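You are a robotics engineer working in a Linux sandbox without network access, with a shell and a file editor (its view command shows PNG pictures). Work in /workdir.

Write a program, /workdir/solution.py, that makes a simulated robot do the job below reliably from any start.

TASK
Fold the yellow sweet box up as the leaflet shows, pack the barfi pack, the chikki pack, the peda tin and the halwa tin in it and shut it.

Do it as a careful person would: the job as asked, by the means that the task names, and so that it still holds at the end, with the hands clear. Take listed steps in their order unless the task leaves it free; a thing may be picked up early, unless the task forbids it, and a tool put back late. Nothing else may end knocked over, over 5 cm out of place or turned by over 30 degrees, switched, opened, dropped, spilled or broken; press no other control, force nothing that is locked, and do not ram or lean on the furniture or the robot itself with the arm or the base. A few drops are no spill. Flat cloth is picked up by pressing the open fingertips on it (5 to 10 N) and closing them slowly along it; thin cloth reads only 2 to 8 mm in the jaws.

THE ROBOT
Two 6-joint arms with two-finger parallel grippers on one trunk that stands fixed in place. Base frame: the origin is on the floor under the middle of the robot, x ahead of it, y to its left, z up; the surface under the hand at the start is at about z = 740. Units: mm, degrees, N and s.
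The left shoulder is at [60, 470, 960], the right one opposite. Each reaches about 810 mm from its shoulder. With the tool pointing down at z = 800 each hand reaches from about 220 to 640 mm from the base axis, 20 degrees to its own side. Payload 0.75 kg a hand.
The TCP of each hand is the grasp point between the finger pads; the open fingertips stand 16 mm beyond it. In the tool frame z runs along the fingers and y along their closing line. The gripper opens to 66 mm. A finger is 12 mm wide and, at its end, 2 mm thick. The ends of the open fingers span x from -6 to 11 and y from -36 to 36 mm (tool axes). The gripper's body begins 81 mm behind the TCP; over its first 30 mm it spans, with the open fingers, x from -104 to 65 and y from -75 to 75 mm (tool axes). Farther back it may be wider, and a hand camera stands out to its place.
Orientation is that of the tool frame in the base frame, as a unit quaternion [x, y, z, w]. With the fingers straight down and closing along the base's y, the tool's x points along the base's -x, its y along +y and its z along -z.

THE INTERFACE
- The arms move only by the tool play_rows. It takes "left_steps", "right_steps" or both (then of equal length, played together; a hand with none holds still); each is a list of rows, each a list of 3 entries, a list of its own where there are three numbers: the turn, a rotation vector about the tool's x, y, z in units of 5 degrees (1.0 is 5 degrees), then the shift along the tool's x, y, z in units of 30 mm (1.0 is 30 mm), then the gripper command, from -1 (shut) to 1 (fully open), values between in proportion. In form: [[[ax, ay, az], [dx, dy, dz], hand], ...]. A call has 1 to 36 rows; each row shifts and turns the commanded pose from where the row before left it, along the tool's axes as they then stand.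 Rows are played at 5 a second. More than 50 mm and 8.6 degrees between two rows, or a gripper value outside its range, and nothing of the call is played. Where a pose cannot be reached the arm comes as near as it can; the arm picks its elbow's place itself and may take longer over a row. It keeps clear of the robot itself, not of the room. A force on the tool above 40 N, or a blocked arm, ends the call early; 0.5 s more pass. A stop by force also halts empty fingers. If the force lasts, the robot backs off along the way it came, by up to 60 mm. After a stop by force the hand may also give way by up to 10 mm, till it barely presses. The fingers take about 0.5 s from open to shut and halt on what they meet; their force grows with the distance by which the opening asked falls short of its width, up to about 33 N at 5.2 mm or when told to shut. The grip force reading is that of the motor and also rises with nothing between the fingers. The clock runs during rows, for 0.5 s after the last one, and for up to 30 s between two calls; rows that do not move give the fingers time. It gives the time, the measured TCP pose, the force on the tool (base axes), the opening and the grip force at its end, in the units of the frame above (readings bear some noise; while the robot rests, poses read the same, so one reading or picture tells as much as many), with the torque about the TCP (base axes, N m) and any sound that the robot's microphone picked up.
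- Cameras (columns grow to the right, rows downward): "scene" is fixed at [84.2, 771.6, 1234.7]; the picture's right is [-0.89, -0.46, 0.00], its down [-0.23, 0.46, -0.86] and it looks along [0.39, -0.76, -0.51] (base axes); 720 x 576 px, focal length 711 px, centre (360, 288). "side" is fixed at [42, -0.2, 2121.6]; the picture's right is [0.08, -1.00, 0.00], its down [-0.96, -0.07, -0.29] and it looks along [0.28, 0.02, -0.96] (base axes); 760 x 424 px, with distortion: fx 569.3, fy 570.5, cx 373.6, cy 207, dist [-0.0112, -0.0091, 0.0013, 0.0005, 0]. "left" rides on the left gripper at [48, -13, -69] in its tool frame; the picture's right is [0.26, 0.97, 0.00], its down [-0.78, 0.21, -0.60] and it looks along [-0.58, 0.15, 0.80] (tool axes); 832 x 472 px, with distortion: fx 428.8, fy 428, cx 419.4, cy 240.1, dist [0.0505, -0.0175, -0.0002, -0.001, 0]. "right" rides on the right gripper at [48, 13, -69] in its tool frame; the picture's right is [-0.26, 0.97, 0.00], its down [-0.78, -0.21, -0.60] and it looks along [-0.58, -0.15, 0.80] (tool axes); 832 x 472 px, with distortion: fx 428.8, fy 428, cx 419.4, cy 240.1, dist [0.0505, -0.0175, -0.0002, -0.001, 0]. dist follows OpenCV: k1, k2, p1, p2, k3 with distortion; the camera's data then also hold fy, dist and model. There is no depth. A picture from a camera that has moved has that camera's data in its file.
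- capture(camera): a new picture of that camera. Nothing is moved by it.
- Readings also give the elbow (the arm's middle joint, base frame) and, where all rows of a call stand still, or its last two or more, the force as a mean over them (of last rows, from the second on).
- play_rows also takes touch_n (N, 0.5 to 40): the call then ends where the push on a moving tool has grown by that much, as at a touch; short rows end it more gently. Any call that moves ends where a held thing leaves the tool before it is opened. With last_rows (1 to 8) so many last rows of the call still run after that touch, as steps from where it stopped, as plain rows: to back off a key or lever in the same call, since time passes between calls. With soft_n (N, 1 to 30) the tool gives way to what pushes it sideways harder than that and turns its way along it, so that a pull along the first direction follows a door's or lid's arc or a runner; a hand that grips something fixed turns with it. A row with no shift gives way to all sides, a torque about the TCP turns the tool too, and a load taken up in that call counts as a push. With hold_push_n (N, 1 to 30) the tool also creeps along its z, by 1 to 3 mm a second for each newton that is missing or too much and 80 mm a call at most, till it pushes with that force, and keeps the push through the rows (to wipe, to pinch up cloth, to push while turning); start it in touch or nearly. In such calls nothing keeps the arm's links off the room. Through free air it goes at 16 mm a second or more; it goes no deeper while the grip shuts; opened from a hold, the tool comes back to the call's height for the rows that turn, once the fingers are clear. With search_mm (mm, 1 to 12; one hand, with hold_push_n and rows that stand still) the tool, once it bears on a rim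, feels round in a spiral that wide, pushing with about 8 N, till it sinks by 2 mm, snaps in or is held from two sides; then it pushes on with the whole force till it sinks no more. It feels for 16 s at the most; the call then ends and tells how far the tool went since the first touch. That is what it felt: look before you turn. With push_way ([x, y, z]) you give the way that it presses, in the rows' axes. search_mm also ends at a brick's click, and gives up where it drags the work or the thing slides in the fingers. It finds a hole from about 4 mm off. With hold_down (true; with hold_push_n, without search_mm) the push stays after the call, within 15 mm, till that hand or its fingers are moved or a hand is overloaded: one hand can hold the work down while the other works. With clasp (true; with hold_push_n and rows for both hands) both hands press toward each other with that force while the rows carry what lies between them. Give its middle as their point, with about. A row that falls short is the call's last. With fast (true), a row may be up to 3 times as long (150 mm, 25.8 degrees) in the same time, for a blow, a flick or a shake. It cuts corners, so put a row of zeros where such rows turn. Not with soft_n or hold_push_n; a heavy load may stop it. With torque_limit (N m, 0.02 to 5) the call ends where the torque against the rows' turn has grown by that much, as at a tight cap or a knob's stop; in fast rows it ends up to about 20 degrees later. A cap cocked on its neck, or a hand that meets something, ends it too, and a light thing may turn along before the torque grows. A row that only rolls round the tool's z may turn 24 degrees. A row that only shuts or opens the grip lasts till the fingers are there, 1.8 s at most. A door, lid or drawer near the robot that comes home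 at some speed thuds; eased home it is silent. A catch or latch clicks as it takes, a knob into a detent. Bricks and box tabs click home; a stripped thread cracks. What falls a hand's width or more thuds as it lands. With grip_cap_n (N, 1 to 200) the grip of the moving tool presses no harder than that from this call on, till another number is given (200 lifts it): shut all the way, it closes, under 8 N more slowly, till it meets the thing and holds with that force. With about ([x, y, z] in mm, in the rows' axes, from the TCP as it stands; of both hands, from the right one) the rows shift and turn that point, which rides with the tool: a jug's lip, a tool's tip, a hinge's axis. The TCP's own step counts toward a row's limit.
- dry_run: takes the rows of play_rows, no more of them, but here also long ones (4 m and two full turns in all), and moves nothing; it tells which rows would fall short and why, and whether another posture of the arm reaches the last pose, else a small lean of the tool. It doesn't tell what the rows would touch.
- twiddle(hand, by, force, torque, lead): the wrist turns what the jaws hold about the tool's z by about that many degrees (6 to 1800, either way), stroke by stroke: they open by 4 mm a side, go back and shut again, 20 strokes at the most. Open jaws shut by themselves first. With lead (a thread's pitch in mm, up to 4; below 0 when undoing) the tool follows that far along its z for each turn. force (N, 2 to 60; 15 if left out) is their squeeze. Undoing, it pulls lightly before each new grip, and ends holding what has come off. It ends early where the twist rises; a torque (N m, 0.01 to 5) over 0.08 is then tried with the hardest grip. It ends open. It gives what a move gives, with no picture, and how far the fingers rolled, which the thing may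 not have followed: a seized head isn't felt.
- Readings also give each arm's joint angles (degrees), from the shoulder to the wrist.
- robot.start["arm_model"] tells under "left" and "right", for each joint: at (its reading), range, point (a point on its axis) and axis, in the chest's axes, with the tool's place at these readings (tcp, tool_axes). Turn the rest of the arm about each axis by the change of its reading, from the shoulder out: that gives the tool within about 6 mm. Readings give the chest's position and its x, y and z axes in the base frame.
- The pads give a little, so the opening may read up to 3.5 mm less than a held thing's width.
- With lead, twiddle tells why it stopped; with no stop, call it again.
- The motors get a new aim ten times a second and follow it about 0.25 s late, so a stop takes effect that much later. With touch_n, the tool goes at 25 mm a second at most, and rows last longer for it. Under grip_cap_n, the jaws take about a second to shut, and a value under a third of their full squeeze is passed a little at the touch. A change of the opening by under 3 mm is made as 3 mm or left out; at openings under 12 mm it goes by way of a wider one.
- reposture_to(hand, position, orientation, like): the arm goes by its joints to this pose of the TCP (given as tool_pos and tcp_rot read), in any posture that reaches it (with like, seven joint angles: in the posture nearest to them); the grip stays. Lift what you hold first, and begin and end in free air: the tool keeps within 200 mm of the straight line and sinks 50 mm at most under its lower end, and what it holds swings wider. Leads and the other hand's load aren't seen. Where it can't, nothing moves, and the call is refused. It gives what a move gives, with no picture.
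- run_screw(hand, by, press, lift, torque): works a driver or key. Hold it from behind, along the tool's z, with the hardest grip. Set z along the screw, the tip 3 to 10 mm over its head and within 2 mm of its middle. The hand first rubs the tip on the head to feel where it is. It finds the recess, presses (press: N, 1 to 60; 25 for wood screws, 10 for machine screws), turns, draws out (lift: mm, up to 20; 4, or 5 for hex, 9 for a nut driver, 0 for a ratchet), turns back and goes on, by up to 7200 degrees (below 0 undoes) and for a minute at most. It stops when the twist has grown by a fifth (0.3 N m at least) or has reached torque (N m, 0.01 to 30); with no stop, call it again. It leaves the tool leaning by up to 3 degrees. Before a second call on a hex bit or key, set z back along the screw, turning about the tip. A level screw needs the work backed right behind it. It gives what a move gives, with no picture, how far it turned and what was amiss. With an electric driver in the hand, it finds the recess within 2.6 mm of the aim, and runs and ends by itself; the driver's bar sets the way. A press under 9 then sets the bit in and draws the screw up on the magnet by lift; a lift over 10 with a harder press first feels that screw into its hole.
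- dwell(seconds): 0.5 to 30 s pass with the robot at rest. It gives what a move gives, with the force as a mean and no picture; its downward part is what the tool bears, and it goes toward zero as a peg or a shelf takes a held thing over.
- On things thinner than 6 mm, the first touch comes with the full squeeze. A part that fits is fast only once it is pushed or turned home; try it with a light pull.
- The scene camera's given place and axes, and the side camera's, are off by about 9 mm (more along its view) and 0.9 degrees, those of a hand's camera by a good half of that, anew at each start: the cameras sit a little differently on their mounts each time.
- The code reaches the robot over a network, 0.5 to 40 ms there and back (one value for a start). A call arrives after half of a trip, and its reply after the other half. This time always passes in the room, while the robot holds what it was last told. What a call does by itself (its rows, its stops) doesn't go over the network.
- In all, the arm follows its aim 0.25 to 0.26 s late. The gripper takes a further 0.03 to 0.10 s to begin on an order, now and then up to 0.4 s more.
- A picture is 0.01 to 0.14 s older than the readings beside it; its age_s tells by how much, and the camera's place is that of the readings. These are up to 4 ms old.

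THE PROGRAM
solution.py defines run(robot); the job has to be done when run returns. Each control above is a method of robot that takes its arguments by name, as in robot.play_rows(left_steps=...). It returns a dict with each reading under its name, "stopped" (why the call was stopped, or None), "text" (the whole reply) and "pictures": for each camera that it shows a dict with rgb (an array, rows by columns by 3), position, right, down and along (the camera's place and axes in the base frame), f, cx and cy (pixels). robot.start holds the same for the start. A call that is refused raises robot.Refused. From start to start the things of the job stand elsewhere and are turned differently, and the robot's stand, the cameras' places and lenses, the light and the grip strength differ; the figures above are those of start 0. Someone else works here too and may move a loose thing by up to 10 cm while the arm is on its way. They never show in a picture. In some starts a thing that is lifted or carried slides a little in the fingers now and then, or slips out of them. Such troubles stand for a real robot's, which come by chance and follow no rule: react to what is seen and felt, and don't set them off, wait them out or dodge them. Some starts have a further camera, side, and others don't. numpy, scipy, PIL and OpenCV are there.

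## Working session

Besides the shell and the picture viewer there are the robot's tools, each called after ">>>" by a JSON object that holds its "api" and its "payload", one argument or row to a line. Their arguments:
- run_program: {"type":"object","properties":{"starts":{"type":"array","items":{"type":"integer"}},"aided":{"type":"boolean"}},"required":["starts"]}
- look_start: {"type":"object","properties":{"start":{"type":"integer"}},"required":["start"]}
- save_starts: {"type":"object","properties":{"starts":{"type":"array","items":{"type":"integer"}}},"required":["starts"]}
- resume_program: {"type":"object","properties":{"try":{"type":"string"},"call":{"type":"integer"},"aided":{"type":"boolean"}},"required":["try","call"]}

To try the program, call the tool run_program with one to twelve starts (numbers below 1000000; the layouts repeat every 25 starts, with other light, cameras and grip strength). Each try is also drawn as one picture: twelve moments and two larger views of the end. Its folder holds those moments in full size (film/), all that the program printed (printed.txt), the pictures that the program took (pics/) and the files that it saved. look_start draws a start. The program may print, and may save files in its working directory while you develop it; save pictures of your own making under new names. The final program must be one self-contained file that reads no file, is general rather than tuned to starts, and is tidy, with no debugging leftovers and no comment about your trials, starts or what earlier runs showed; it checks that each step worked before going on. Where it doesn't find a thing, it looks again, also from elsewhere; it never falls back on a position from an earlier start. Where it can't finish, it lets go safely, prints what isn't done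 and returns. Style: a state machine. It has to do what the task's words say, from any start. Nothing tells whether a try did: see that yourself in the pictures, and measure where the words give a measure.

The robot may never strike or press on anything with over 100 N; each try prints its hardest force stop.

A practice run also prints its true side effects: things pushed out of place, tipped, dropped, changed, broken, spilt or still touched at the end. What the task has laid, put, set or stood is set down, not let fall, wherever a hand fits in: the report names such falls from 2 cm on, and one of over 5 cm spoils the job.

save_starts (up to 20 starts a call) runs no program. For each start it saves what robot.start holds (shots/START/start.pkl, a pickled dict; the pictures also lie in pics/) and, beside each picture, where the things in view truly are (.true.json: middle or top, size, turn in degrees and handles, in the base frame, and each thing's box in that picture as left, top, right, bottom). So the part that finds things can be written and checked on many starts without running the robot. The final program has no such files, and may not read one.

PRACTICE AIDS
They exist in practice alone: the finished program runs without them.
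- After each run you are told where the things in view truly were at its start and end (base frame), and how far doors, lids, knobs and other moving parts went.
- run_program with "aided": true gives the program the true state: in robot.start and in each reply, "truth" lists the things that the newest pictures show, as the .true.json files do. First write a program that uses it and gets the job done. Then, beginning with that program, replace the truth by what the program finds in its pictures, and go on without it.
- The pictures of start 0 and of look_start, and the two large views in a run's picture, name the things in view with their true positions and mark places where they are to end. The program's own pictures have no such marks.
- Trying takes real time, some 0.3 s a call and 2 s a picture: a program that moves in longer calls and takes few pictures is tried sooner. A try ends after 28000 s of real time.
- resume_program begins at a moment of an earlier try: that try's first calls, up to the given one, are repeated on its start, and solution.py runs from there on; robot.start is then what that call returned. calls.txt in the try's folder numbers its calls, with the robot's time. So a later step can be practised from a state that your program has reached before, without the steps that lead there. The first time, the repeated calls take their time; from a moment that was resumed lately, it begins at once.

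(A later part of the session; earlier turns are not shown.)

```bash
cd /workdir; for f in r2 r3 r5 r6 e12 e17 e19; do echo "#### $f"; cat dev/$f.py; done; cat dev/mk.sh dev/mock.py
```

```text
#### r2
def roll2(m):
    H=m.H; rig=m; hand=R
    def spot(pose, y, z, lean, opening, push=(0, 0)):
        middle = (28, y - opening / 2 * cos(lean), z - opening / 2 * sin(lean))
        return H.frame.spot(middle, (pose[0], -lean, pose[1]), opening, (0,*push))
    def path(pose):
        P=[spot(pose,-190,4,36,0,(0,-2)), spot(pose,-176,3,36,0,(4,-1))]
        P+=[spot(pose,-163,26,36,0,(3.5,1)), spot(pose,-140,55,36,0,(4,0)), spot(pose,-118,62,36,0,(4,-2)), spot(pose,-97,72,34,10,(3.5,-3)),
            spot(pose,-77,75,32,28,(2.5,-4)), spot(pose,-58,72,30,44,(1.5,-4)), spot(pose,-49,59,28,50,(0,-6)),
            spot(pose,-45,44,16,43,(1,-5)), spot(pose,-44,29,6,32,(2,-6)), spot(pose,-49,17,0,26,(1,-7)), spot(pose,-55,12,0,19,(0,-5)), spot(pose,-62,10,0,12,(0,-3))]
        return P
    pose = rig.choose(hand, path, [(slant, facing) for slant in (6,0,12) for facing in (180,)]); print('pick',pose)
    P=path(pose)
    H.approach(hand,P[0].but(8*UP,push=(0,0,0)))
    k0=0
    for k in (14,):
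        rig.go(hand,*P[k0:k],step=7); k0=k; rig.tell('roll %d'%k,hand)
    rig.go(hand, P[-1].but(opening=0,push=-4*UP), grip_cap_n=12); rig.tell('pinch', hand)
    m.save('rolled0')
    seat(m)
def seat(m):
    H=m.H
    def spot(pose,z,f=0): return H.frame.spot((-58,-69,z),pose,0,(0,0,-f))
    pose=m.choose(L,lambda pose:[spot(pose,55),spot(pose,85)],[(-lx,ly,f) for lx in (15,22,28) for ly in (15,25,32) for f in (270,90,225,45)]); print('pick',pose)
    m.rise(L,75); m.travel({L:spot(pose,78).but(H.frame.axes@(-10,50,0))}); m.go(L,spot(pose,72),free=True)
    m.go(R,m.aimed(R).but(push=-8*UP))
    m.go(L,spot(pose,58),spot(pose,57,3),step=5); m.tell('touch',L)
    for f in (12,20,24,27,30,33):
        m.go(L,spot(pose,56,f),step=6); m.wait(1); m.tell('press',L,R)
        if 'click' in m.heard: break
    m.go(L,spot(pose,58),spot(pose,80),spot(pose,90).but(H.frame.axes@(0,80,0))); m.tell('lifted',R)
    a=m.aimed(R).but(push=(0,0,0)); m.go(R,a.but(opening=60),a.but(70*UP,60),grip_cap_n=200); m.tell('off',R)
    H.park(R); H.park(L); m.look(); m.tell('end'); m.save('rolled')
#### r3
def raise_lid(m,wing):
    H=m.H; rig=m; F=H.frame; hand=H.back
    c=Crease(F,(-77.1,185),(-1,0),42.5)
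    def spot(pose,back,opening,r=17):
        c.posed(pose)
        turn,shift=folded({'back':back})['lid']
        return Spot(F.place(turn@(c.point+1.5*UP+r*c.along(wing))+shift),F.axes@turn@F.axes.T@c.tool(90-wing),opening)
    H.hold(H.front,25,-15,leans=(28,22))
    pose=rig.choose(hand,lambda pose:[spot(pose,b,0) for b in (0,20,40,60,85)],[(sl,f) for sl in (42,) for f in (90,270)]); print('pick',pose)
    first=spot(pose,0,36)
    H.approach(hand,first.but(-55*first.tool[:,2]))
    rig.go(hand,first,first.but(opening=0),first.but(opening=0),step=10,grip_cap_n=12); m.tell('grip',hand)
    rig.go(hand,*[spot(pose,b,0) for b in (15,30,45,60,75,85)],step=10); rig.wait(6); m.look(); m.tell('up',hand,H.front)
    last=spot(pose,85,40)
    rig.go(hand,last,last,Spot(last.tip+50*UP,spot(pose,55,40).tool,40),grip_cap_n=200); m.look(); m.tell('off',hand)
def pack(m,hand,name,goal,across):
    H=m.H; F=H.frame; t=m.T[name]; w=t['size'][1]; c=np.array([*t['centre'][:2],TABLE])
    def put(pose,z,opening): return F.spot((*goal,z),pose,opening)
    def get(ch,z,opening):
        pose,turn=ch
        return Spot(c+z*UP,rot_z(turn)@F.tool(*pose),opening)
    poses=[(-l,0,f) for l in (0,8,16) for f in (180,0)] if across else [(0,H.end(hand)*l,f) for l in (0,) for f in (90,270)]
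    turns=[t['yaw']-F.yaw+k for k in (0,180)] if across else [0,30,-30,60,-60,90,-90,120,-120]
    pl=folded({'back':35,'flap':60,'far wing':90,'near wing':90}); W=np.vstack([F.place(rim(n,10)@pl[n][0].T+pl[n][1]) for n in ('lid','flap','far wing','near wing')])
    ch=m.choose(hand,lambda ch:[put(ch[0],8,w),put(ch[0],90,w),get(ch,6,66),get(ch,85,66),get(ch,45,66)],[(p,a) for p in poses for a in turns],[W]); print('pick',ch)
    hh=100 if across else 170; H.approach(hand,get(ch,6,66),hh); m.go(hand,get(ch,6,0),get(ch,6,0),grip_cap_n=12); m.tell('grip',hand)
    z=m.actual(hand).tip[2]-TABLE
    m.go(hand,get(ch,hh,0)); m.travel({hand:put(ch[0],hh,0)})
    m.go(hand,put(ch[0],z+30,0),free=True); m.go(hand,put(ch[0],z+3,0),put(ch[0],z+3,0).but(push=-2*UP),step=4); m.tell('down',hand)
    m.go(hand,put(ch[0],z+3,w+7),put(ch[0],z+3,w+7),put(ch[0],90,w+7),step=10,grip_cap_n=200)
    m.look(); print(name,F.local(np.array(m.T[name]['centre'])),m.T[name]['yaw'],m.T[name]['tilt'])
#### r5
def on_lid(F,pose,back,lid,r,lean,press=0,drive=0):
    turn,shift=folded({'back':back,'lid':lid})['lid']
    tool=F.tool(pose[0],lean,pose[1]); n=F.axes@-turn[:,2]; along=F.axes@turn[:,1]
    P=F.place(turn@(0,122.6+min(r,134.5),0)+shift)
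    rear=tool[:,0]*np.sign(tool[:,0]@F.axes[:,1])
    d=max(r-134.5,0)
    tip=P+d*tool[:,2]+(6+0.3*d)*rear if d else P+n*abs(6*rear@n)
    return Spot(tip,tool,0,press*along-drive*n)
def tuck(m,t0):
    H=m.H; rig=m; F=H.frame; hand=H.back; pose=(0,270); r=60
    def nose(y,z,f=0): return F.spot((0,y,z),(0,-48,180),0,(0,f,0))
    H.approach(H.front,nose(-105,72),130)
    rig.rise(hand,200); a=on_lid(F,pose,90,t0-12,r,32); rig.travel({hand:a.but(UP*(TABLE+200-a.tip[2]))}); rig.go(hand,a,free=True)
    rig.go(hand,on_lid(F,pose,90,t0,r,32),on_lid(F,pose,90,66,r,28,0,2.5),step=6); m.look(); m.tell('held',hand)
    rig.go(H.front,nose(-80,72),nose(-59,74,2),step=6); m.look(); m.tell('tuck',hand,H.front)
    rig.move({hand:[on_lid(F,pose,90,73,r,28,1,4)],H.front:[nose(-60,65,2)]},3); m.look(); m.tell('in',hand,H.front)
    rig.move({hand:[on_lid(F,pose,90,79,r,28,1,5)],H.front:[nose(-62,62,1)]},3); m.look(); m.tell('in',hand,H.front)
    rig.go(H.front,nose(-90,70),nose(-140,100))
    for f,r in ((6,60),(10,60)):
        rig.go(hand,on_lid(F,pose,90,90,r,25,2,f),step=6); m.look(); m.tell('press',hand)
    rig.wait(8)
    rig.go(hand,on_lid(F,pose,90,90,r,25),on_lid(F,pose,90,90,r,25).but(25*UP),step=6); m.look(); m.tell('off',hand)
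    rig.rise(hand,200); m.wait(5); m.look(); m.tell('end')
def slide(m,goal):
    H=m.H; rig=m; hand=H.front; start=H.frame
    def spot(F,pose,z,opening): return F.spot((0,-68.2,z),pose,opening)
    pose=rig.choose(hand,lambda p:[spot(F,p,z,40) for F in (start,goal) for z in (32,85)],[(lx,0,f) for lx in (0,-10,-20) for f in (180,0)]); print('pick',pose)
    H.approach(hand,spot(start,pose,32,44))
    rig.go(hand,spot(start,pose,32,0),spot(start,pose,32,0),grip_cap_n=12)
    rig.go(hand,spot(goal,pose,32,0),step=10)
    rig.go(hand,spot(goal,pose,32,44),spot(goal,pose,32,44),spot(goal,pose,85,44),grip_cap_n=200)
    H.frame=goal
#### r6
def shut2(m,b0,t0,flap):
    H=m.H; rig=m; hand=H.back; F=H.frame
    def lid_point(back,lid,r):
        turn,shift=folded({'back':back,'lid':lid})['lid']
        return turn@(0,122.6+r,0)+shift,-turn[:,2],turn[:,1]
    def behind(pose,back,lid,r,press=0,drive=0,lean=35):
        P,n,along=lid_point(back,lid,min(r,134.5)); d=max(r-134.5,0)
        tip=P+d*np.array([0,-sin(lean),-cos(lean)])+(35+0.45*d)*np.array([0,cos(lean),-sin(lean)])
        return F.spot(tip,(pose[0],lean,pose[1]),66,press*along-drive*n)
    def astride(pose,lid,down=3,forward=2,r=45,low=36):
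        P,n,_=lid_point(90,lid,r); Q=np.array([0,73.1,low]); d=P-Q
        return F.spot((P+Q)/2,(pose[0],np.degrees(np.arctan2(d[2],-d[1])),pose[1]),np.linalg.norm(d),(0,-forward,-down))
    def nose(lid,flap,drive=0,off=0,r=30):
        turn,shift=folded({'back':90,'lid':lid,'flap':flap})['flap']
        return F.spot(turn@(0,255.6+r,-1-off)+shift,(0,-48,180),0,drive*turn[:,2])
    def rest(z,f=0,y=-61): return F.spot((0,y,z),(0,-48,180),0,(0,0,-f))
    H.approach(H.front,rest(64)); rig.go(H.front,rest(55),rest(54.5,10),step=5); m.tell('holder',H.front)
    K=[(b0,t0,134.5+25,-1,0),(b0+10,t0+3,134.5+25,-1.5,1),(62,6,134.5+15,-1,1.5),(86,10,110,0,1.5),(90,25,85,0,2),(90,40,56,0,2.5,42)]
    def path(pose): return [behind(pose,*k) for k in K]+[behind(pose,90,48,48,0,3,46),astride(pose,63),astride(pose,90)]
    pose=rig.choose(hand,path,[(lx,f) for lx in (0,10,20,-10) for f in (180,0)]); print('pick',pose)
    P=path(pose); out=P[0].but(F.axes@(0,14,0),push=(0,0,0))
    rig.rise(hand,170); rig.travel({hand:out.but(UP*(TABLE+170-out.tip[2]))}); rig.go(hand,out,free=True)
    rig.go(hand,*P[:6],step=8); m.look('right'); m.tell('k',hand,H.front)
    rig.go(hand,P[6],step=6); m.look('right'); m.tell('astride',hand,H.front)
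    rig.go(H.front,rest(60,0,-66),rest(66,0,-115),nose(63,flap,0,35))
    rig.go(hand,P[7],step=6); m.look('right'); m.tell('63',hand); m.save('astride')
    rig.go(H.front,nose(63,flap),nose(63,80,2),nose(63,95,4),nose(63,106,5),step=5); m.look('right','left'); m.tell('tuck',hand,H.front)
    rig.move({hand:[astride(pose,71,4)],H.front:[nose(71,103,5)]},3); m.look('right'); m.tell('71',hand,H.front)
    rig.move({hand:[astride(pose,79,5)],H.front:[nose(79,101,4,r=20)]},3); m.look('right'); m.tell('79',hand,H.front)
    rig.go(H.front,nose(79,101,0,20,20),rest(100,0,-140)); m.look('right'); m.tell('away',hand)
    for f in (8,14):
        rig.go(hand,astride(pose,90,f),step=4); m.look('right'); m.tell('press',hand)
    rig.wait(8); a=astride(pose,90,0,0)
    rig.go(hand,a,a.but(F.axes@(0,6,25),66),step=4); m.look('right'); m.tell('off',hand)
    rig.rise(hand,200); m.wait(10); m.look(); m.tell('end')
#### e12
def run(robot):
    m=D(robot); H=m.H
    goal=Frame(388,-70,0,1); H.drag(goal); H.frame=goal; m.tell('dragged'); H.park(L); m.look()
    m.prise(R,'right side',(81.6,-45),(1,0),51); m.prise(R,'left side',(-81.6,-45),(-1,0),51)
    H.park(R); m.save('prised'); H.hold(L,0,45)
    for sx,name in ((-1,'left side'),(1,'right side')):
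        H.fold(R,Crease(H.frame,(sx*81.6,-25),(sx,0),51),m.now(name),150,(-10,-15,-20,-25)); m.tell(name,R)
    H.park(R); H.park(L); m.look(); m.save('sides')
    for sx,sy in ((1,-1),(-1,-1),(-1,1),(1,1)):
        H.fold_ear(sx,sy); m.tell('ear')
        if sx==sy: H.park(L); H.park(R); m.look(); m.tell('look')
    m.save('ears')
    m.prise(R,'inner wall,wall top',(0,-125.5),(0,-1),51.5)
    H.hold(L,0,50,leans=(34,28)); m.save('held')
    roll2(m)
#### e17
RESUME='/workdir/runs/048_start4/rolled.pkl'
def run(robot):
    m=D(robot); H=m.H
    goal=Frame(385,-55,0,1); H.drag(goal,0); H.frame=goal; m.tell('dragged'); H.park(R); m.look(); m.tell('look')
    m.prise(L,'right lid wing',(77.1,204),(1,0),42.5); m.prise(L,'left lid wing',(-77.1,204),(-1,0),42.5)
    m.prise(L,'lid flap',(0,255.6),(0,1),42.2)
    H.park(L); m.save('prised2'); H.hold(R,0,140,leans=(28,22,34))
    for sx,name in ((-1,'left lid wing'),(1,'right lid wing')):
        H.fold(L,Crease(H.frame,(sx*77.1,208),(sx,0),42.5),m.now(name),125,(10,15,20,25),3); m.look(); m.tell(name,L)
    m.save('wings')
    H.fold(L,Crease(H.frame,(0,255.6),(0,1),42.2),m.now('lid flap'),172,(0,-8,8,-16,16)); m.look(); m.tell('flap',L)
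    H.park(L); m.look(); m.tell('end'); m.save('flap')
#### e19
RESUME='/workdir/runs/049_start4/prised2.pkl'
def run(robot):
    m=D(robot); H=m.H
    H.hold(R,0,140,leans=(28,22,34))
    for sx,name in ((-1,'left lid wing'),(1,'right lid wing')):
        H.fold(L,Crease(H.frame,(sx*77.1,208),(sx,0),42.5),m.now(name),154,(10,15,20,25),8,5); m.look(); m.tell(name,L)
    m.save('wings')
    H.fold(L,Crease(H.frame,(0,255.6),(0,1),42.2),m.now('lid flap'),112,(0,-8,8,-16,16),3); m.look(); m.tell('flap',L)
    H.park(L); m.rise(R,85)
    slide(m,Frame(380,35,0,1)); m.look(); m.tell('look'); m.save('flap')
    raise_lid(m,m.now('left lid wing',88)); H.approach(L,Spot((390,260,TABLE+170),DOWN,66),170); H.park(R); m.look(); m.tell('raised'); m.save('raised')
    pack(m,R,'barfi pack',(35,-17),True); pack(m,R,'chikki pack',(-36,-17),True); H.park(R)
    pack(m,L,'peda tin',(30,37),False); pack(m,L,'halwa tin',(-30,37),False); H.approach(L,Spot((390,260,TABLE+170),DOWN,66),170); m.look(); m.tell('packed'); m.save('packed')
    shut2(m,m.now('back wall',30),m.now('lid',0),m.now('lid flap',59))
#!/bin/sh
cd /workdir && cat src/a_geom.py src/b_arm.py src/c_rig.py src/d_box.py src/f_hands.py dev/x3.py $(for f in $1; do echo dev/$f.py; done) > solution.py && python3 dev/mock.py ${2:-4} | grep -E '!|ROW|best|pick'
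exit 0
"""Offline stand-in that only follows rows; used to check reach and clearance before a real try."""
import sys, pickle, json, glob, numpy as np, os
from scipy.spatial.transform import Rotation as Rot
class Mock:
    class Refused(Exception): pass
    def __init__(s,st,G):
        s.G=G; s.start=pickle.load(open(f'/workdir/shots/{st}/start.pkl','rb')); T={}
        for f in glob.glob(f'/workdir/shots/{st}/pics/*.true.json'):
            for t in json.load(open(f))['things']: T[t['name']]=t
        s.start['truth']=list(T.values()); s.r=dict(s.start)
        s.cmd={h:(np.array(s.r[h+'_tool_pos']),Rot.from_quat(s.r[h+'_tcp_rot']).as_matrix()) for h in('left','right')}
    def play_rows(s,left_steps=None,right_steps=None,**kw):
        s.r=dict(s.r,text='',truth=[],stopped=None)
        for h,rows in (('left',left_steps),('right',right_steps)):
            p,R=s.cmd[h]
            for a,d,g in rows or []:
                if np.linalg.norm(a)*5>8.6 and not (np.linalg.norm(a[:2])<1e-3) or np.linalg.norm(d)*30>50: print('ROW TOO LONG',h,a,d)
                p=p+R@np.array(d)*30; R=R@Rot.from_rotvec(np.radians(a)*5).as_matrix(); s.r[h+'_width']=33*(g+1)
            s.cmd[h]=p,R; q=s.G['inverse'](h,p-199.7*R[:,2],R)
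            s.r[h+'_tool_pos']=p; s.r[h+'_tcp_rot']=Rot.from_matrix(R).as_quat(); s.r[h+'_joint angles']=np.insert(q,2,0)
        return s.r
    def reposture_to(s,**k): return s.r
    def dwell(s,seconds): return s.r
    def capture(s,camera): return {'truth':[],'pictures':{}}
if __name__=='__main__':
    os.chdir('/tmp'); G={}; exec(open('/workdir/solution.py').read(),G); G['MOCK']=True; G['run'](Mock(int(sys.argv[1]),G))
```

```bash
cd /workdir; for f in cam0 fit0 jfit lay mont p2; do echo "#### $f"; cat dev/$f.py; done; ls runs | tail -30; ls shots/4 shots/4/*; cat shots/4/pics/000_scene.true.json | head -c 2500
```

```text
#### cam0
import numpy as np, cv2
def proj(p,X):
    R=np.array([p['right'],p['down'],p['along']],float); Y=(np.asarray(X,float)-p['position'])@R.T
    x=Y[...,0]/Y[...,2]; y=Y[...,1]/Y[...,2]
    if 'dist' in p:
        k1,k2,p1,p2,k3=p['dist']; r=x*x+y*y; d=1+k1*r+k2*r*r
        x,y=x*d+2*p1*x*y+p2*(r+2*x*x), y*d+p1*(r+2*y*y)+2*p2*x*y
    return np.stack([p['f']*x+p['cx'],p.get('fy',p['f'])*y+p['cy']],-1),Y[...,2]
def rect(p,o,ex,ey,xr,yr,s):
    xs=np.arange(xr[0],xr[1],1/s); ys=np.arange(yr[1],yr[0],-1/s)
    X=o+xs[None,:,None]*ex+ys[:,None,None]*ey
    uv,z=proj(p,X); uv[z<0]=-100
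    return cv2.remap(p['rgb'],uv[...,0].astype('f4'),uv[...,1].astype('f4'),cv2.INTER_CUBIC)[...,::-1].copy()
def grid(im,xr,yr,s,d=20):
    for x in range(int(np.ceil(xr[0]/d))*d,int(xr[1]),d):
        u=int((x-xr[0])*s); cv2.line(im,(u,0),(u,im.shape[0]),(255,255,0),1); cv2.putText(im,str(x),(u+2,12),0,0.4,(0,0,255),1)
    for y in range(int(np.ceil(yr[0]/d))*d,int(yr[1]),d):
        v=int((yr[1]-y)*s); cv2.line(im,(0,v),(im.shape[1],v),(255,255,0),1); cv2.putText(im,str(y),(0,v-2),0,0.4,(0,0,255),1)
    return im
#### fit0
import numpy as np, cv2
from scipy.spatial.transform import Rotation as Rot
from scipy.optimize import least_squares
from cam0 import *
HALF=[(0,-177),(27,-177),(28,-180),(59,-180),(60,-177),(75,-177),(77,-129.4),(77,-122.6),(81,-122.6),(81,-71.6),(83,-71.6),(83,-126.8),(120,-126.8),(130.5,-110),(130.5,-68.2),(132.6,-68.2),(132.6,68.2),(130.5,68.2),(130.5,108),(120,125.2),(84,125.2),(84,71.6),(81,71.6),(81,122.6),(77,122.6),(77,127),(88,131),(99,140),(110,156),(119,182),(119,232),(77,249),(77,255.6),(72,255.6),(66,297.8),(0,297.8)]
def outline(H=HALF):
    H=np.array(H,float); return np.vstack([H[1:-1],(H*[-1,1])[::-1][1:-1]])
SLOTS=[np.array([(26,-67),(26,-62.5),(61,-62.5),(61,-67)]),np.array([(-61,-67),(-61,-62.5),(-26,-62.5),(-26,-67)])]
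def yellow(rgb):
    f=rgb.astype('f4'); r,g,b=f[...,0],f[...,1],f[...,2]
    return np.minimum(r,g*1.2)-b, f.max(-1)
def ymask(rgb):
    y,v=yellow(cv2.GaussianBlur(rgb,(0,0),1)); return (y>0.4*v)&(y>20)
def moved(p,x):
    R=np.array([p['right'],p['down'],p['along']],float); u,_,v=np.linalg.svd(R); R=u@v
    R=R@Rot.from_rotvec(np.radians(x[3:6])).as_matrix().T
    return dict(p,position=p['position']+x[:3],right=R[0],down=R[1],along=R[2])
def samples(polys,step=3):
    P=[];N=[]
    for poly in polys:
        for a,b in zip(poly,np.roll(poly,-1,0)):
            L=np.linalg.norm(b-a); n=int(L/step)
            if L<4: continue
            for t in (np.arange(n)+.5)/n: P.append(a+(b-a)*t); N.append(np.array([b[1]-a[1],a[0]-b[0]])/L)
    return np.array(P),np.array(N)
def fingermask(p,h,w,o,R,grow):
    m=np.zeros(p['rgb'].shape[:2],'u1')
    for s in (1,-1):
        pts=[]
        for d,xa,xb,yi,yo in ((0,-6,6,0,1),(20,-12,12,2,11),(40,-19,17,3.5,21),(55,-25,26,5,26),(68,-29,30,6,28.5)):
            pts+=[(x,s*(w/2+y),16-d) for x in(xa,xb) for y in (yi,yo)]
        q=dict(p); q.pop('dist'); uv,z=proj(q,o+np.array(pts)@R.T)
        cv2.fillConvexPoly(m,cv2.convexHull(uv[z>3].astype('i4')),1)
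    return cv2.dilate(m,cv2.getStructuringElement(cv2.MORPH_ELLIPSE,(2*grow+1,)*2))>0
def tobase(xy,c,yaw,z=743):
    R=np.array([[np.cos(yaw),-np.sin(yaw)],[np.sin(yaw),np.cos(yaw)]]); w=xy@R.T+c
    return np.concatenate([w,np.full(w.shape[:-1]+(1,),z)],-1)
def rays(p,uv):
    K=np.array([[p['f'],0,p['cx']],[0,p.get('fy',p['f']),p['cy']],[0,0,1]])
    xy=cv2.undistortPoints(uv.reshape(-1,1,2).astype('f8'),K,np.array(p.get('dist',[0]*5),float))[:,0]
    return np.c_[xy,np.ones(len(xy))]
def fitflat(p,c,yaw,fm,x0=np.zeros(6),H=HALF):
    ym=ymask(p['rgb']); v=p['rgb'].max(-1)
    valid=~(fm&~ym&(v<95))
    S=2; M=np.zeros((900*S//2,700*S//2),'u1'); off=np.array([350,400]); cv2.fillPoly(M,[((outline(H)+off)).astype('i4')],1)
    sd=cv2.distanceTransform(1-M,cv2.DIST_L2,3)-cv2.distanceTransform(M,cv2.DIST_L2,3)
    g=np.stack(np.meshgrid(np.arange(6,832,12),np.arange(6,472,12)),-1).reshape(-1,2); g=g[valid[g[:,1],g[:,0]]]
    lab=cv2.morphologyEx(ym.astype('u1'),cv2.MORPH_CLOSE,np.ones((15,15)))[g[:,1],g[:,0]]*2.-1; D=rays(p,g)
    Rb=np.array([[np.cos(yaw),-np.sin(yaw)],[np.sin(yaw),np.cos(yaw)]])
    from scipy.ndimage import map_coordinates
    def res(x):
        q=moved(p,x); d=D@np.array([q['right'],q['down'],q['along']]); t=(743-q['position'][2])/np.minimum(d[:,2],-.05)
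        w=((q['position']+d*t[:,None])[:,:2]-c)@Rb+off
        s=map_coordinates(sd,[w[:,1],w[:,0]],order=1,mode='nearest')
        return np.r_[np.maximum(s*lab,0)/t*100,x[:3]/10,x[3:]/3]
    x=least_squares(res,x0,loss='cauchy',f_scale=5,diff_step=None,x_scale=[5,5,5,1,1,1]).x
    x=least_squares(res,x,loss='cauchy',f_scale=1,x_scale=[5,5,5,1,1,1]).x
    P,N=samples([outline(H)]+SLOTS); Y,_=yellow(cv2.GaussianBlur(p['rgb'],(0,0),.7))
    X=tobase(P,c,yaw); X2=tobase(P+N,c,yaw)
    T=tobase(P+N[:,::-1]*[1,-1],c,yaw)
    for rng in (14,8,5,3,3):
        q=moved(p,x); uv,z=proj(q,X); t=proj(q,T)[0]-uv; n=t[:,::-1]*[1,-1]; n/=np.linalg.norm(n,axis=1)[:,None]; n*=np.sign(((proj(q,X2)[0]-uv)*n).sum(1))[:,None]
        s=np.arange(-rng-1.5,rng+1.6,.5); pts=uv[:,None]+n[:,None]*s[None,:,None]
        prof=cv2.remap(Y,pts[...,0].astype('f4'),pts[...,1].astype('f4'),cv2.INTER_LINEAR,borderValue=np.nan)
        gr=prof[:,:-2]-prof[:,2:]; bad=np.isnan(gr).any(1)|(z<20); gr=np.nan_to_num(gr)
        k=gr[:,1:-1].argmax(1)+1; i=np.arange(len(k)); a,b,cc=gr[i,k-1],gr[i,k],gr[i,k+1]
        so=s[k+1]+.25*(a-cc)/np.minimum(a-2*b+cc,-1e-3); e=uv+n*so[:,None]
        ii=np.clip(uv,0,[831,471]).astype(int); ok=~bad&(b>12)&~fm[ii[:,1],ii[:,0]]&(abs(so)<rng)
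        r=least_squares(lambda x:np.r_[((proj(moved(p,x),X[ok])[0]-e[ok])*n[ok]).sum(1),x[:3]/30,x[3:]/10],x,loss='cauchy',f_scale=rng/4,x_scale=[5,5,5,1,1,1]); x=r.x
    return x,r.fun[:-6],(P[ok],N[ok],e[ok],n[ok])
#### jfit
import sys; sys.path.insert(0,'/workdir/dev')
from fit0 import *; from truth import *; from mont import mont; import pickle
exec(open('/workdir/dev/base0.py').read()); exec(open('/workdir/dev/k0.py').read())
np.set_printoptions(precision=2)
H=list(HALF); H[H.index((66,297.8))]=(60,297.8); H[H.index((119,182))]=(119.5,176)
def orth(M): u,_,v=np.linalg.svd(M); return u@v
def mount(h):
    s=SIDE[h]; return np.array([48.,13*s,-69.4]), orth(np.array([[-.256*s,.967,0],[-.776,-.206*s,-.596],[-.576,-.153*s,.803]])).T
def gtorque(h,q):
    p,R,O,A=fk(h,q)
    ms=[(0.8,(O[1]+O[2])/2,1),(0.7,(O[2]+O[3])/2,3),(1.0,O[3]+R@[-5,0,90],5)]
    return np.array([sum(m*9.81e-3*(np.cross(c-O[j],[0,0,-1])@A[j]) for m,c,k in ms if j<=k) for j in range(6)])
def measure(Y,q,X,X2,T,rng,fm):
    uv,z=proj(q,X); t=proj(q,T)[0]-uv; n=t[:,::-1]*[1,-1]; n/=np.linalg.norm(n,axis=1)[:,None]; n*=np.sign(((proj(q,X2)[0]-uv)*n).sum(1))[:,None]
    d=(X-q['position']); front=(d@q['along'])/np.linalg.norm(d,axis=1)>.6
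    s=np.arange(-rng-1.5,rng+1.6,.5); pts=uv[:,None]+n[:,None]*s[None,:,None]
    prof=cv2.remap(Y,pts[...,0].astype('f4'),pts[...,1].astype('f4'),cv2.INTER_LINEAR,borderValue=np.nan)
    gr=prof[:,:-2]-prof[:,2:]; bad=np.isnan(gr).any(1)|(z<20)|~front; gr=np.nan_to_num(gr)
    k=gr[:,1:-1].argmax(1)+1; i=np.arange(len(k)); a,b,cc=gr[i,k-1],gr[i,k],gr[i,k+1]
    so=s[k+1]+.25*(a-cc)/np.minimum(a-2*b+cc,-1e-3); e=uv+n*so[:,None]
    ii=np.clip(np.nan_to_num(uv),0,[831,471]).astype(int); ok=~bad&(b>9)&~fm[ii[:,1],ii[:,0]]&(abs(so)<rng)
    return ok,e,n
#### lay
import json,glob,numpy as np,cv2
exec(open('/workdir/src/a_geom.py').read()+open('/workdir/src/b_arm.py').read()+open('/workdir/src/c_rig.py').read()+open('/workdir/src/d_box.py').read())
def truth(st):
    T={}
    for f in glob.glob(f'/workdir/shots/{st}/pics/*.true.json'):
        for t in json.load(open(f))['things']: T[t['name'].replace('yellow sweet box','').strip() or 'box']=t
    return T
def tframe(T):
    b=T['box']; yaw=b['yaw']; s=1 if abs(yaw)<90 else -1
    return Frame(b['centre'][0],b['centre'][1],yaw if s>0 else wrap(yaw+180),s)
ITEMS={'barfi pack':38,'chikki pack':37,'peda tin':25,'halwa tin':25}
if __name__=='__main__':
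  for st in range(25):
    T=truth(st); f=tframe(T); out=[]
    for y in (-60,-30,0,30):
        g=Frame(385,y*f.lid_side,0,f.lid_side); d=1e9
        for n,r in ITEMS.items():
            if n not in T: continue
            p=g.local(np.array(T[n]['centre']))[:2]
            d=min(d,min(-cv2.pointPolygonTest(np.array(P[3],'f4'),(float(p[0]),float(p[1])),True) for P in PANELS.values())-r)
        out.append(int(d))
    print(st,f.origin[:2],f.yaw,f.lid_side,out,[tuple(int(v) for v in T[n]['centre'][:2]) if n in T else None for n in ITEMS])
#### mont
import cv2, numpy as np, sys
def mont(ims,cols,out,scale=1.0,labels=None):
    ims=[cv2.resize(i,None,fx=scale,fy=scale,interpolation=cv2.INTER_AREA if scale<1 else cv2.INTER_CUBIC) for i in ims]
    H=max(i.shape[0] for i in ims); W=max(i.shape[1] for i in ims)
    rows=(len(ims)+cols-1)//cols
    M=np.zeros((rows*H,cols*W,3),np.uint8)
    for k,i in enumerate(ims):
        i=np.ascontiguousarray(i)
        if labels: cv2.putText(i,str(labels[k]),(4,18),0,0.6,(0,0,255),2)
        M[k//cols*H:k//cols*H+i.shape[0],k%cols*W:k%cols*W+i.shape[1]]=i
    cv2.imwrite(out,M)
if __name__=='__main__':
    fs=sys.argv[4:]
    mont([cv2.imread(f) for f in fs],int(sys.argv[2]),sys.argv[1],float(sys.argv[3]),[f.split('/')[-1][:-4] for f in fs])
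#### p2
UP=np.array([0,0,1.])
class Hinge:
    def __init__(s,m,hand,point,out,L,along,f):
        s.m,s.h,s.p,s.out,s.L,s.along,s.f=m,hand,np.array(point,float),np.array(out,float),L,along,f
        s.dz=0
    def tool(s,lean):
        m=s.m; axis=m.f.axes@np.cross(UP,s.out)*m.f.lid_side
        return rot(axis*lean)@m.f.tool(*s.along,s.f)
    def dirs(s,a):
        c,n=np.cos(np.radians(a)),np.sin(np.radians(a)); return c*s.out+n*UP,-n*s.out+c*UP
    def tips(s):
        m=s.m; sp=m.actual(s.h); y=m.f.axes.T@sp.tool[:,1]; y*=np.sign(y@s.out); c=m.f.local(sp.tip)-s.p
        g=lambda v:np.array([v@s.out,v[2]])
        return g(c-y*sp.opening/2),g(c+y*sp.opening/2)
    def fingers(s,t):
        s.m.rep('%s f1 %s f2 %s g%.0f'%(t,*s.tips(),s.m.reply[s.h+'_gripper_force']),s.h)
    def lift(s,F=21,G=11,extra=0.4,top=45,gap=4,step=7,tries=3):
        m,hand=s.m,s.h; w0=66; a=w0-s.L-gap
        def S(phi,w,op,z=3,F=0):
            return Spot(m.f.place(s.p-a*s.out+z*UP+w/2*s.dirs(phi)[0]),s.tool(-phi),op,(0,0,-F))
        res=[]; ax=abs(s.out[0])>0.5
        for f in ((90,270) if ax else (0,180)):
            for al in range(-25,26,5):
                s.along,s.f=((0,al) if ax else (al,0)),f; sps=[S(p,w0,w0) for p in (-7,15,30,top)]
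                res.append((min([margin(m.arms[hand].joints_for(x.tip,x.tool)) for x in sps]+[sps[-1].points()[48:,2].min()-TABLE-5,20])-0.1*abs(al),s.along,f))
        _,s.along,s.f=max(res); print('lift',max(res))
        w=a+s.L; W=lambda phi:a*np.cos(np.radians(phi))+np.sqrt(s.L**2-(a*np.sin(np.radians(phi)))**2)
        tilt=2.6+extra; z1=3
        m.jgo(hand,S(-tilt,w0,w0,70))
        for k in range(tries):
            m.go(hand,S(-tilt,w0,w0,14),free=True); m.shot('scene')
            m.go(hand,S(-tilt,w0,w0,z1),S(-tilt,w0,w0,z1,F),step=5); z1=s.tips()[0][1]+0.5; s.dz=z1-3
            m.go(hand,S(-tilt,w0,w-18,z1,F),grip_cap_n=G); s.fingers('grip')
            arm=m.arms[hand]; st=[]; q=arm.aim
            for phi in np.r_[-tilt+1.5,-tilt+4.5,np.arange(-tilt+9.5,top+1,step)]:
                sp=S(phi,W(phi)+gap*max(0,1-(phi+tilt)/15),w-18,z1,F); q=arm.joints_for(sp.tip,sp.tool,q); st.append((q,sp.opening,sp.push))
            m.play({hand:st}); s.fingers('top'); held=m.reply[hand+'_gripper_force']>2.5 or 'MOCK' in globals()
            m.go(hand,S(top,66,66,z1,5),S(top,66,66,z1+8).but(m.f.axes@s.out*6),S(top/2,66,66,z1+25).but(m.f.axes@s.out*6),S(0,66,66,z1+50),grip_cap_n=200); print('  ',m.state())
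            m.frame()
            if held: break
    def A(s,a,r,lean,op=66,N=0,T=0,inner=False,down=0):
        m=s.m; u,n=s.dirs(a); tool=s.tool(lean)
        p=m.f.place(s.p+(1.5+s.dz)*UP+r*u+(1.5 if inner else -1.5)*n)+down*tool[:,2]
        y=tool[:,1]*np.sign(tool[:,1]@m.f.axes@s.out)
        return Spot(p+(1 if inner else -1)*op/2*y,tool,op,m.f.axes@(-N*u+T*n))
    def raise_(s,rest,to,N=6):
        m,h,A,L=s.m,s.h,s.A,s.L; d=L*np.sin(np.radians(rest))-1
        m.jgo(h,A(rest,L+9,8,down=d-60)); m.go(h,A(rest,L+9,8,down=d-6),free=True)
        m.go(h,A(rest,L+8,8,down=d).but(push=(0,0,-3)),step=8); s.fingers('down')
        m.go(h,A(rest,L,8,N=N,down=d),A(rest+10,L,8,N=N,T=2,down=d),A(40,L,8,N=N,T=4,down=d+2),A(55,L,8,N=N/2,T=4,down=d+4),A(70,L-14,5,50,T=5),A(to,L-14,0,40,T=5),step=8); s.fingers(str(to))
    def fold(s,rest,to,wait=8):
        m,h,A=s.m,s.h,s.A
        s.raise_(rest,80); r=s.L-14
        m.go(h,*[A(a,r,5 if a<130 else 15,40 if a<150 else 20,T=4) for a in list(range(100,to,20))+[to]],step=8); m.wait(wait); s.fingers('at %d'%to)
        m.go(h,*[A(a,r+2,5,40) for a in range(to-25,95,-25)],A(80,r+4,5,66),A(62,r+8,5,66),A(62,r+8,5,66).but((0,0,45)),step=12); s.fingers('rest')
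def ear(m,h,sx,sy,z=26):
    o=R if h==L else L
    H=lambda p,z=3:m.S((sx*60,-sy*45,z),p)
    m.up(o,75); m.frame(); m.jgo(h,m.S((sx*60,sy*130,100),(0,sy*15,90)))
    hp=m.pick(o,lambda p:[H(p),H(p,75)],[(0,-sy*ly,f) for ly in (22,28,34,40) for f in ((270,90) if sy<0 else (90,270))])
    m.hold(o,(sx*60,-sy*45),hp,16)
    def P(x,u,op,z=z,p=None): return m.S((sx*(x+op/2),sy*u,z),p or pose,op)
    pose=m.pick(h,lambda p:[P(106,110,0,p=p),P(42,60,64,p=p),P(77,36,12,p=p)],[(lx,sy*ly,f) for ly in (10,16,22,28,34) for lx in (0,-sx*8) for f in (90,270)])
    m.jgo(h,P(106,110,0,90)); m.go(h,P(106,110,0),free=True); m.shot('scene')
    m.go(h,P(80,112,24),P(58,102,48),P(44,82,62),step=8); m.rep('ear 90',h)
    m.go(h,P(42,60,64),P(46,38,58),step=8); m.rep('ear 135',h)
    m.go(h,P(66,36,32),P(77,36,12),step=8); m.wait(2); m.rep('pinched',h)
    m.go(h,P(52,42,56),P(44,50,64),P(44,50,64,90),step=10); m.rep('rest',h)
031_start4
032_start4
033_start4
034_start4
035_start4
036_start4
037_start4
038_start4
039_start4
040_start4
041_start4
042_start4
043_start4
044_start4
045_start4
046_start4
047_start4
048_start4
049_start4
050_start4
051_start4
052_start4
053_start4
054_start4
055_start4
056_start4
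057_start4
058_start4
059_start4
060_start4
shots/4/start.pkl

shots/4:
pics
start.pkl

shots/4/pics:
000_left.json
000_left.png
000_left.true.json
000_right.json
000_right.png
000_right.true.json
000_scene.json
000_scene.png
000_scene.true.json
000_side.json
000_side.png
000_side.true.json
{"time_s": 0.0, "things": [{"name": "yellow sweet box", "centre": [381.0, -28.0, 741.0], "size": [163.0, 143.0, 3.0], "yaw": 13.0, "tilt": 0, "foot_top_z": [740.0, 743.0], "box": [324, 291, 443, 345]}, {"name": "barfi pack", "centre": [377.0, -422.0, 751.0], "size": [62.0, 44.0, 22.0], "yaw": -134.0, "tilt": 0, "foot_top_z": [740.0, 762.0], "box": [376, 204, 412, 227]}, {"name": "yellow sweet box inside", "top": [381.0, -26.0, 743.0], "size": [136.0, 106.0], "yaw": 13.0}, {"name": "chikki pack", "centre": [495.0, -452.0, 750.0], "size": [62.0, 40.0, 20.0], "yaw": -146.0, "tilt": 0, "foot_top_z": [740.0, 760.0], "box": [323, 199, 357, 218]}, {"name": "peda tin", "centre": [536.0, 279.0, 751.0], "size": [50.0, 50.0, 22.0], "yaw": -115.0, "tilt": 0, "foot_top_z": [740.0, 762.0], "box": [212, 418, 256, 460]}, {"name": "halwa tin", "centre": [580.0, 379.0, 751.0], "size": [50.0, 50.0, 22.0], "yaw": -88.0, "tilt": 0, "foot_top_z": [740.0, 762.0], "box": [142, 478, 193, 528]}, {"name": "yellow sweet box lid", "centre": [338.0, 157.0, 741.0], "moves": "turns", "axis": [0.97, 0.23, 0.0], "pivot": [353.0, 92.0, 741.0], "now": -0.0, "shut_open": [90.0, 0.0], "box": [341, 357, 477, 431]}, {"name": "yellow sweet box back wall", "centre": [359.0, 67.0, 741.0], "moves": "turns", "axis": [0.97, 0.23, 0.0], "pivot": [365.0, 42.0, 741.0], "now": -0.0, "shut_open": [90.0, 0.0], "box": [334, 337, 451, 367]}, {"name": "yellow sweet box left lid wing", "centre": [243.0, 137.0, 741.0], "handles": [[225.0, 146.0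, 741.0]], "moves": "turns", "axis": [-0.23, 0.97, 0.0], "pivot": [263.0, 139.0, 741.0], "now": 0.0, "shut_open": [90.0, 0.0], "box": [449, 359, 503, 415]}, {"name": "yellow sweet box left front ear", "centre": [300.0, -147.0, 741.0], "handles": [[315.0, -167.0, 741.0]], "moves": "turns", "axis": [-0.97, -0.23, 0.0], "pivot": [292.0, -119.0, 741.0], "now": -0.0, "shut_open": [90.0, 0.0], "box": [415, 274, 449, 291]}, {"name": "yellow sweet box left back ear", "centre": [255.0, 42.0, 741.0], "handles": [[260.0, 66.0, 741.0]], "moves": "turns", "axis": [0.97, 0.23, 0.0], "pivot": [261.0, 14.0, 741.0], "now": 0.0, "shut_open": [90.0, 0.0], "box": [444, 333, 481, 359]}, {"name": "yellow sweet box lid flap", "centre": [318.0, 242.0, 741.0], "handles": [[315.0, 255.0, 741.0]], "moves": "turns", "axis": [0.97, 0.23, 0.0], "pivot": [323.0, 221.0, 741.0], "now": 0.0, "shut_open": [90.0, 0.0], "box": [358, 418, 473, 454]}, {"name": "yellow sweet box front wall", "centre": [404.0, -1
```

```bash
cd /workdir; ls runs/059_start4 runs/059_start4/pics | head -60; ls runs/060_start4/pics; python3 - <<'E'
import pickle,json,glob,numpy as np
for st in range(25):
    s=pickle.load(open(f'shots/{st}/start.pkl','rb'))
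    T={}
    for f in glob.glob(f'shots/{st}/pics/*.true.json'):
        for t in json.load(open(f))['things']: T[t['name']]=t
    p=s['pictures']['scene']; l=s['pictures']['left']
    print(st,s['chest position'],T['yellow sweet box']['foot_top_z'],T['yellow sweet box']['size'],np.round(p['position']),p['rgb'].shape[:2],round(p['f']),'dist' in p,round(l['f']),l['rgb'].shape[:2],list(s['pictures']))
print([k for k in s],[k for k in l])
print(set(T))
E
```

```text
runs/059_start4:
astride.pkl
calls.txt
film
film.png
flap.pkl
log.txt
packed.pkl
pics
printed.txt
raised.pkl
solution.py
wings.pkl

runs/059_start4/pics:
229_scene.json
229_scene.png
237_scene.json
237_scene.png
245_scene.json
245_scene.png
254_scene.json
254_scene.png
265_scene.json
265_scene.png
267_scene.json
267_scene.png
271_scene.json
271_scene.png
281_scene.json
281_scene.png
292_scene.json
292_scene.png
302_scene.json
302_scene.png
312_scene.json
312_scene.png
315_scene.json
315_scene.png
323_right.json
323_right.png
325_right.json
325_right.png
328_right.json
328_right.png
330_right.json
330_right.png
331_left.json
331_left.png
333_right.json
333_right.png
336_right.json
336_right.png
338_right.json
338_right.png
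340_right.json
340_right.png
342_right.json
342_right.png
345_right.json
322_scene.json
322_scene.png
330_right.json
330_right.png
332_right.json
332_right.png
335_right.json
335_right.png
337_right.json
337_right.png
338_left.json
338_left.png
340_right.json
340_right.png
343_right.json
343_right.png
345_right.json
345_right.png
347_right.json
347_right.png
349_right.json
349_right.png
352_right.json
352_right.png
355_scene.json
355_scene.png
0 [0.2, 0.1, 960.0] [740.0, 743.0] [163.0, 143.0, 3.0] [  84.  772. 1235.] (576, 720) 711 False 429 (472, 832) ['scene', 'right', 'left', 'side']
1 [0.0, -0.1, 960.0] [740.0, 743.0] [163.0, 143.0, 3.0] [ 188. -843. 1188.] (576, 720) 715 False 429 (472, 832) ['scene', 'right', 'left', 'side']
2 [0.1, 0.1, 960.1] [740.0, 743.0] [163.0, 143.0, 3.0] [ 263. 1255. 1151.] (576, 720) 791 False 429 (472, 832) ['scene', 'right', 'left', 'side']
3 [-0.0, -0.2, 959.8] [740.0, 743.0] [163.0, 143.0, 3.0] [  99. -772. 1090.] (576, 720) 760 False 429 (472, 832) ['scene', 'right', 'left', 'side']
4 [-0.0, 0.0, 960.0] [740.0, 743.0] [163.0, 143.0, 3.0] [ 349.  823. 1278.] (576, 720) 641 False 429 (472, 832) ['scene', 'right', 'left', 'side']
5 [-0.1, -0.0, 960.2] [740.0, 743.0] [163.0, 143.0, 3.0] [ 118.  766. 1268.] (576, 720) 724 False 429 (472, 832) ['scene', 'right', 'left', 'side']
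6 [-0.0, 0.0, 960.1] [740.0, 743.0] [163.0, 143.0, 3.0] [  68. -848. 1105.] (576, 720) 791 False 429 (472, 832) ['scene', 'right', 'left', 'side']
7 [0.0, 0.2, 960.0] [740.0, 743.0] [163.0, 143.0, 3.0] [ 139. -914. 1268.] (576, 720) 760 False 429 (472, 832) ['scene', 'right', 'left', 'side']
8 [0.2, 0.0, 960.0] [740.0, 743.0] [163.0, 143.0, 3.0] [ 211. -870. 1072.] (576, 720) 773 False 429 (472, 832) ['scene', 'right', 'left', 'side']
9 [0.0, 0.2, 960.1] [740.0, 743.0] [163.0, 143.0, 3.0] [  13. -800. 1243.] (576, 720) 791 False 429 (472, 832) ['scene', 'right', 'left', 'side']
10 [0.1, 0.1, 959.9] [740.0, 743.0] [163.0, 143.0, 3.0] [ 250.  859. 1196.] (576, 720) 774 False 429 (472, 832) ['scene', 'right', 'left', 'side']
11 [0.1, -0.0, 960.0] [740.0, 743.0] [163.0, 143.0, 3.0] [  154. -1218.  1096.] (576, 720) 791 False 429 (472, 832) ['scene', 'right', 'left', 'side']
12 [0.0, 0.1, 959.9] [740.0, 743.0] [163.0, 143.0, 3.0] [ 320.  814. 1241.] (576, 720) 620 False 429 (472, 832) ['scene', 'right', 'left', 'side']
13 [-0.2, 0.0, 960.0] [740.0, 743.0] [163.0, 143.0, 3.0] [ 147. 1200. 1185.] (576, 720) 791 False 429 (472, 832) ['scene', 'right', 'left', 'side']
14 [0.0, -0.0, 959.8] [740.0, 743.0] [163.0, 143.0, 3.0] [  73. -882. 1054.] (576, 720) 695 False 429 (472, 832) ['scene', 'right', 'left', 'side']
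15 [0.0, 0.2, 960.0] [740.0, 743.0] [163.0, 143.0, 3.0] [ 332. -845. 1174.] (576, 720) 723 False 429 (472, 832) ['scene', 'right', 'left', 'side']
16 [0.1, 0.2, 959.8] [740.0, 743.0] [163.0, 143.0, 3.0] [ 152.  773. 1154.] (576, 720) 713 False 429 (472, 832) ['scene', 'right', 'left', 'side']
17 [0.0, -0.0, 960.1] [740.0, 743.0] [163.0, 143.0, 3.0] [ 371. -893. 1183.] (576, 720) 754 False 429 (472, 832) ['scene', 'right', 'left', 'side']
18 [-0.1, -0.0, 960.0] [740.0, 743.0] [163.0, 143.0, 3.0] [  46. 1179. 1142.] (576, 720) 791 False 429 (472, 832) ['scene', 'right', 'left', 'side']
19 [0.0, 0.1, 960.1] [740.0, 743.0] [163.0, 143.0, 3.0] [ 165. -930. 1255.] (576, 720) 704 False 429 (472, 832) ['scene', 'right', 'left', 'side']
20 [-0.1, -0.1, 960.0] [740.0, 743.0] [163.0, 143.0, 3.0] [ 227. -844. 1212.] (576, 720) 729 False 429 (472, 832) ['scene', 'right', 'left', 'side']
21 [-0.1, -0.1, 959.7] [740.0, 743.0] [163.0, 143.0, 3.0] [  30. -706. 1246.] (576, 720) 791 False 429 (472, 832) ['scene', 'right', 'left', 'side']
22 [-0.1, -0.1, 960.0] [740.0, 743.0] [163.0, 143.0, 3.0] [  38. -876. 1142.] (576, 720) 791 False 429 (472, 832) ['scene', 'right', 'left', 'side']
23 [0.1, 0.0, 959.9] [740.0, 743.0] [163.0, 143.0, 3.0] [ 203.  827. 1179.] (576, 720) 734 False 429 (472, 832) ['scene', 'right', 'left', 'side']
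24 [0.1, -0.0, 960.1] [740.0, 743.0] [163.0, 143.0, 3.0] [ 187.  885. 1058.] (576, 720) 791 False 429 (472, 832) ['scene', 'right', 'left', 'side']
['stopped', 'text', 'time_s', 'left_tool_pos', 'left_tcp_rot', 'left_wrist_force', 'left_torque', 'left_width', 'left_gripper_force', 'left_joint angles', 'left_elbow', 'right_tool_pos', 'right_tcp_rot', 'right_wrist_force', 'right_torque', 'right_width', 'right_gripper_force', 'right_joint angles', 'right_elbow', 'chest position', 'chest axes', 'pictures', 'arm_model'] ['position', 'right', 'down', 'along', 'f', 'cx', 'cy', 'fy', 'dist', 'model', 'age_s', 'rgb']
{'halwa tin', 'yellow sweet box', 'yellow sweet box left side', 'yellow sweet box left lid wing', 'yellow sweet box inner wall', 'chikki pack', 'peda tin', 'yellow sweet box left back ear', 'yellow sweet box right lid wing', 'yellow sweet box lid flap', 'yellow sweet box inside', 'yellow sweet box wall top', 'barfi pack', 'yellow sweet box back wall', 'yellow sweet box lid', 'yellow sweet box front wall'}
```

```bash
cd /workdir; python3 dev/mont.py v/a.png 2 1.0 runs/059_start4/pics/237_scene.png runs/059_start4/pics/315_scene.png runs/060_start4/pics/330_right.png runs/060_start4/pics/338_left.png
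```

```text
(no output)
```

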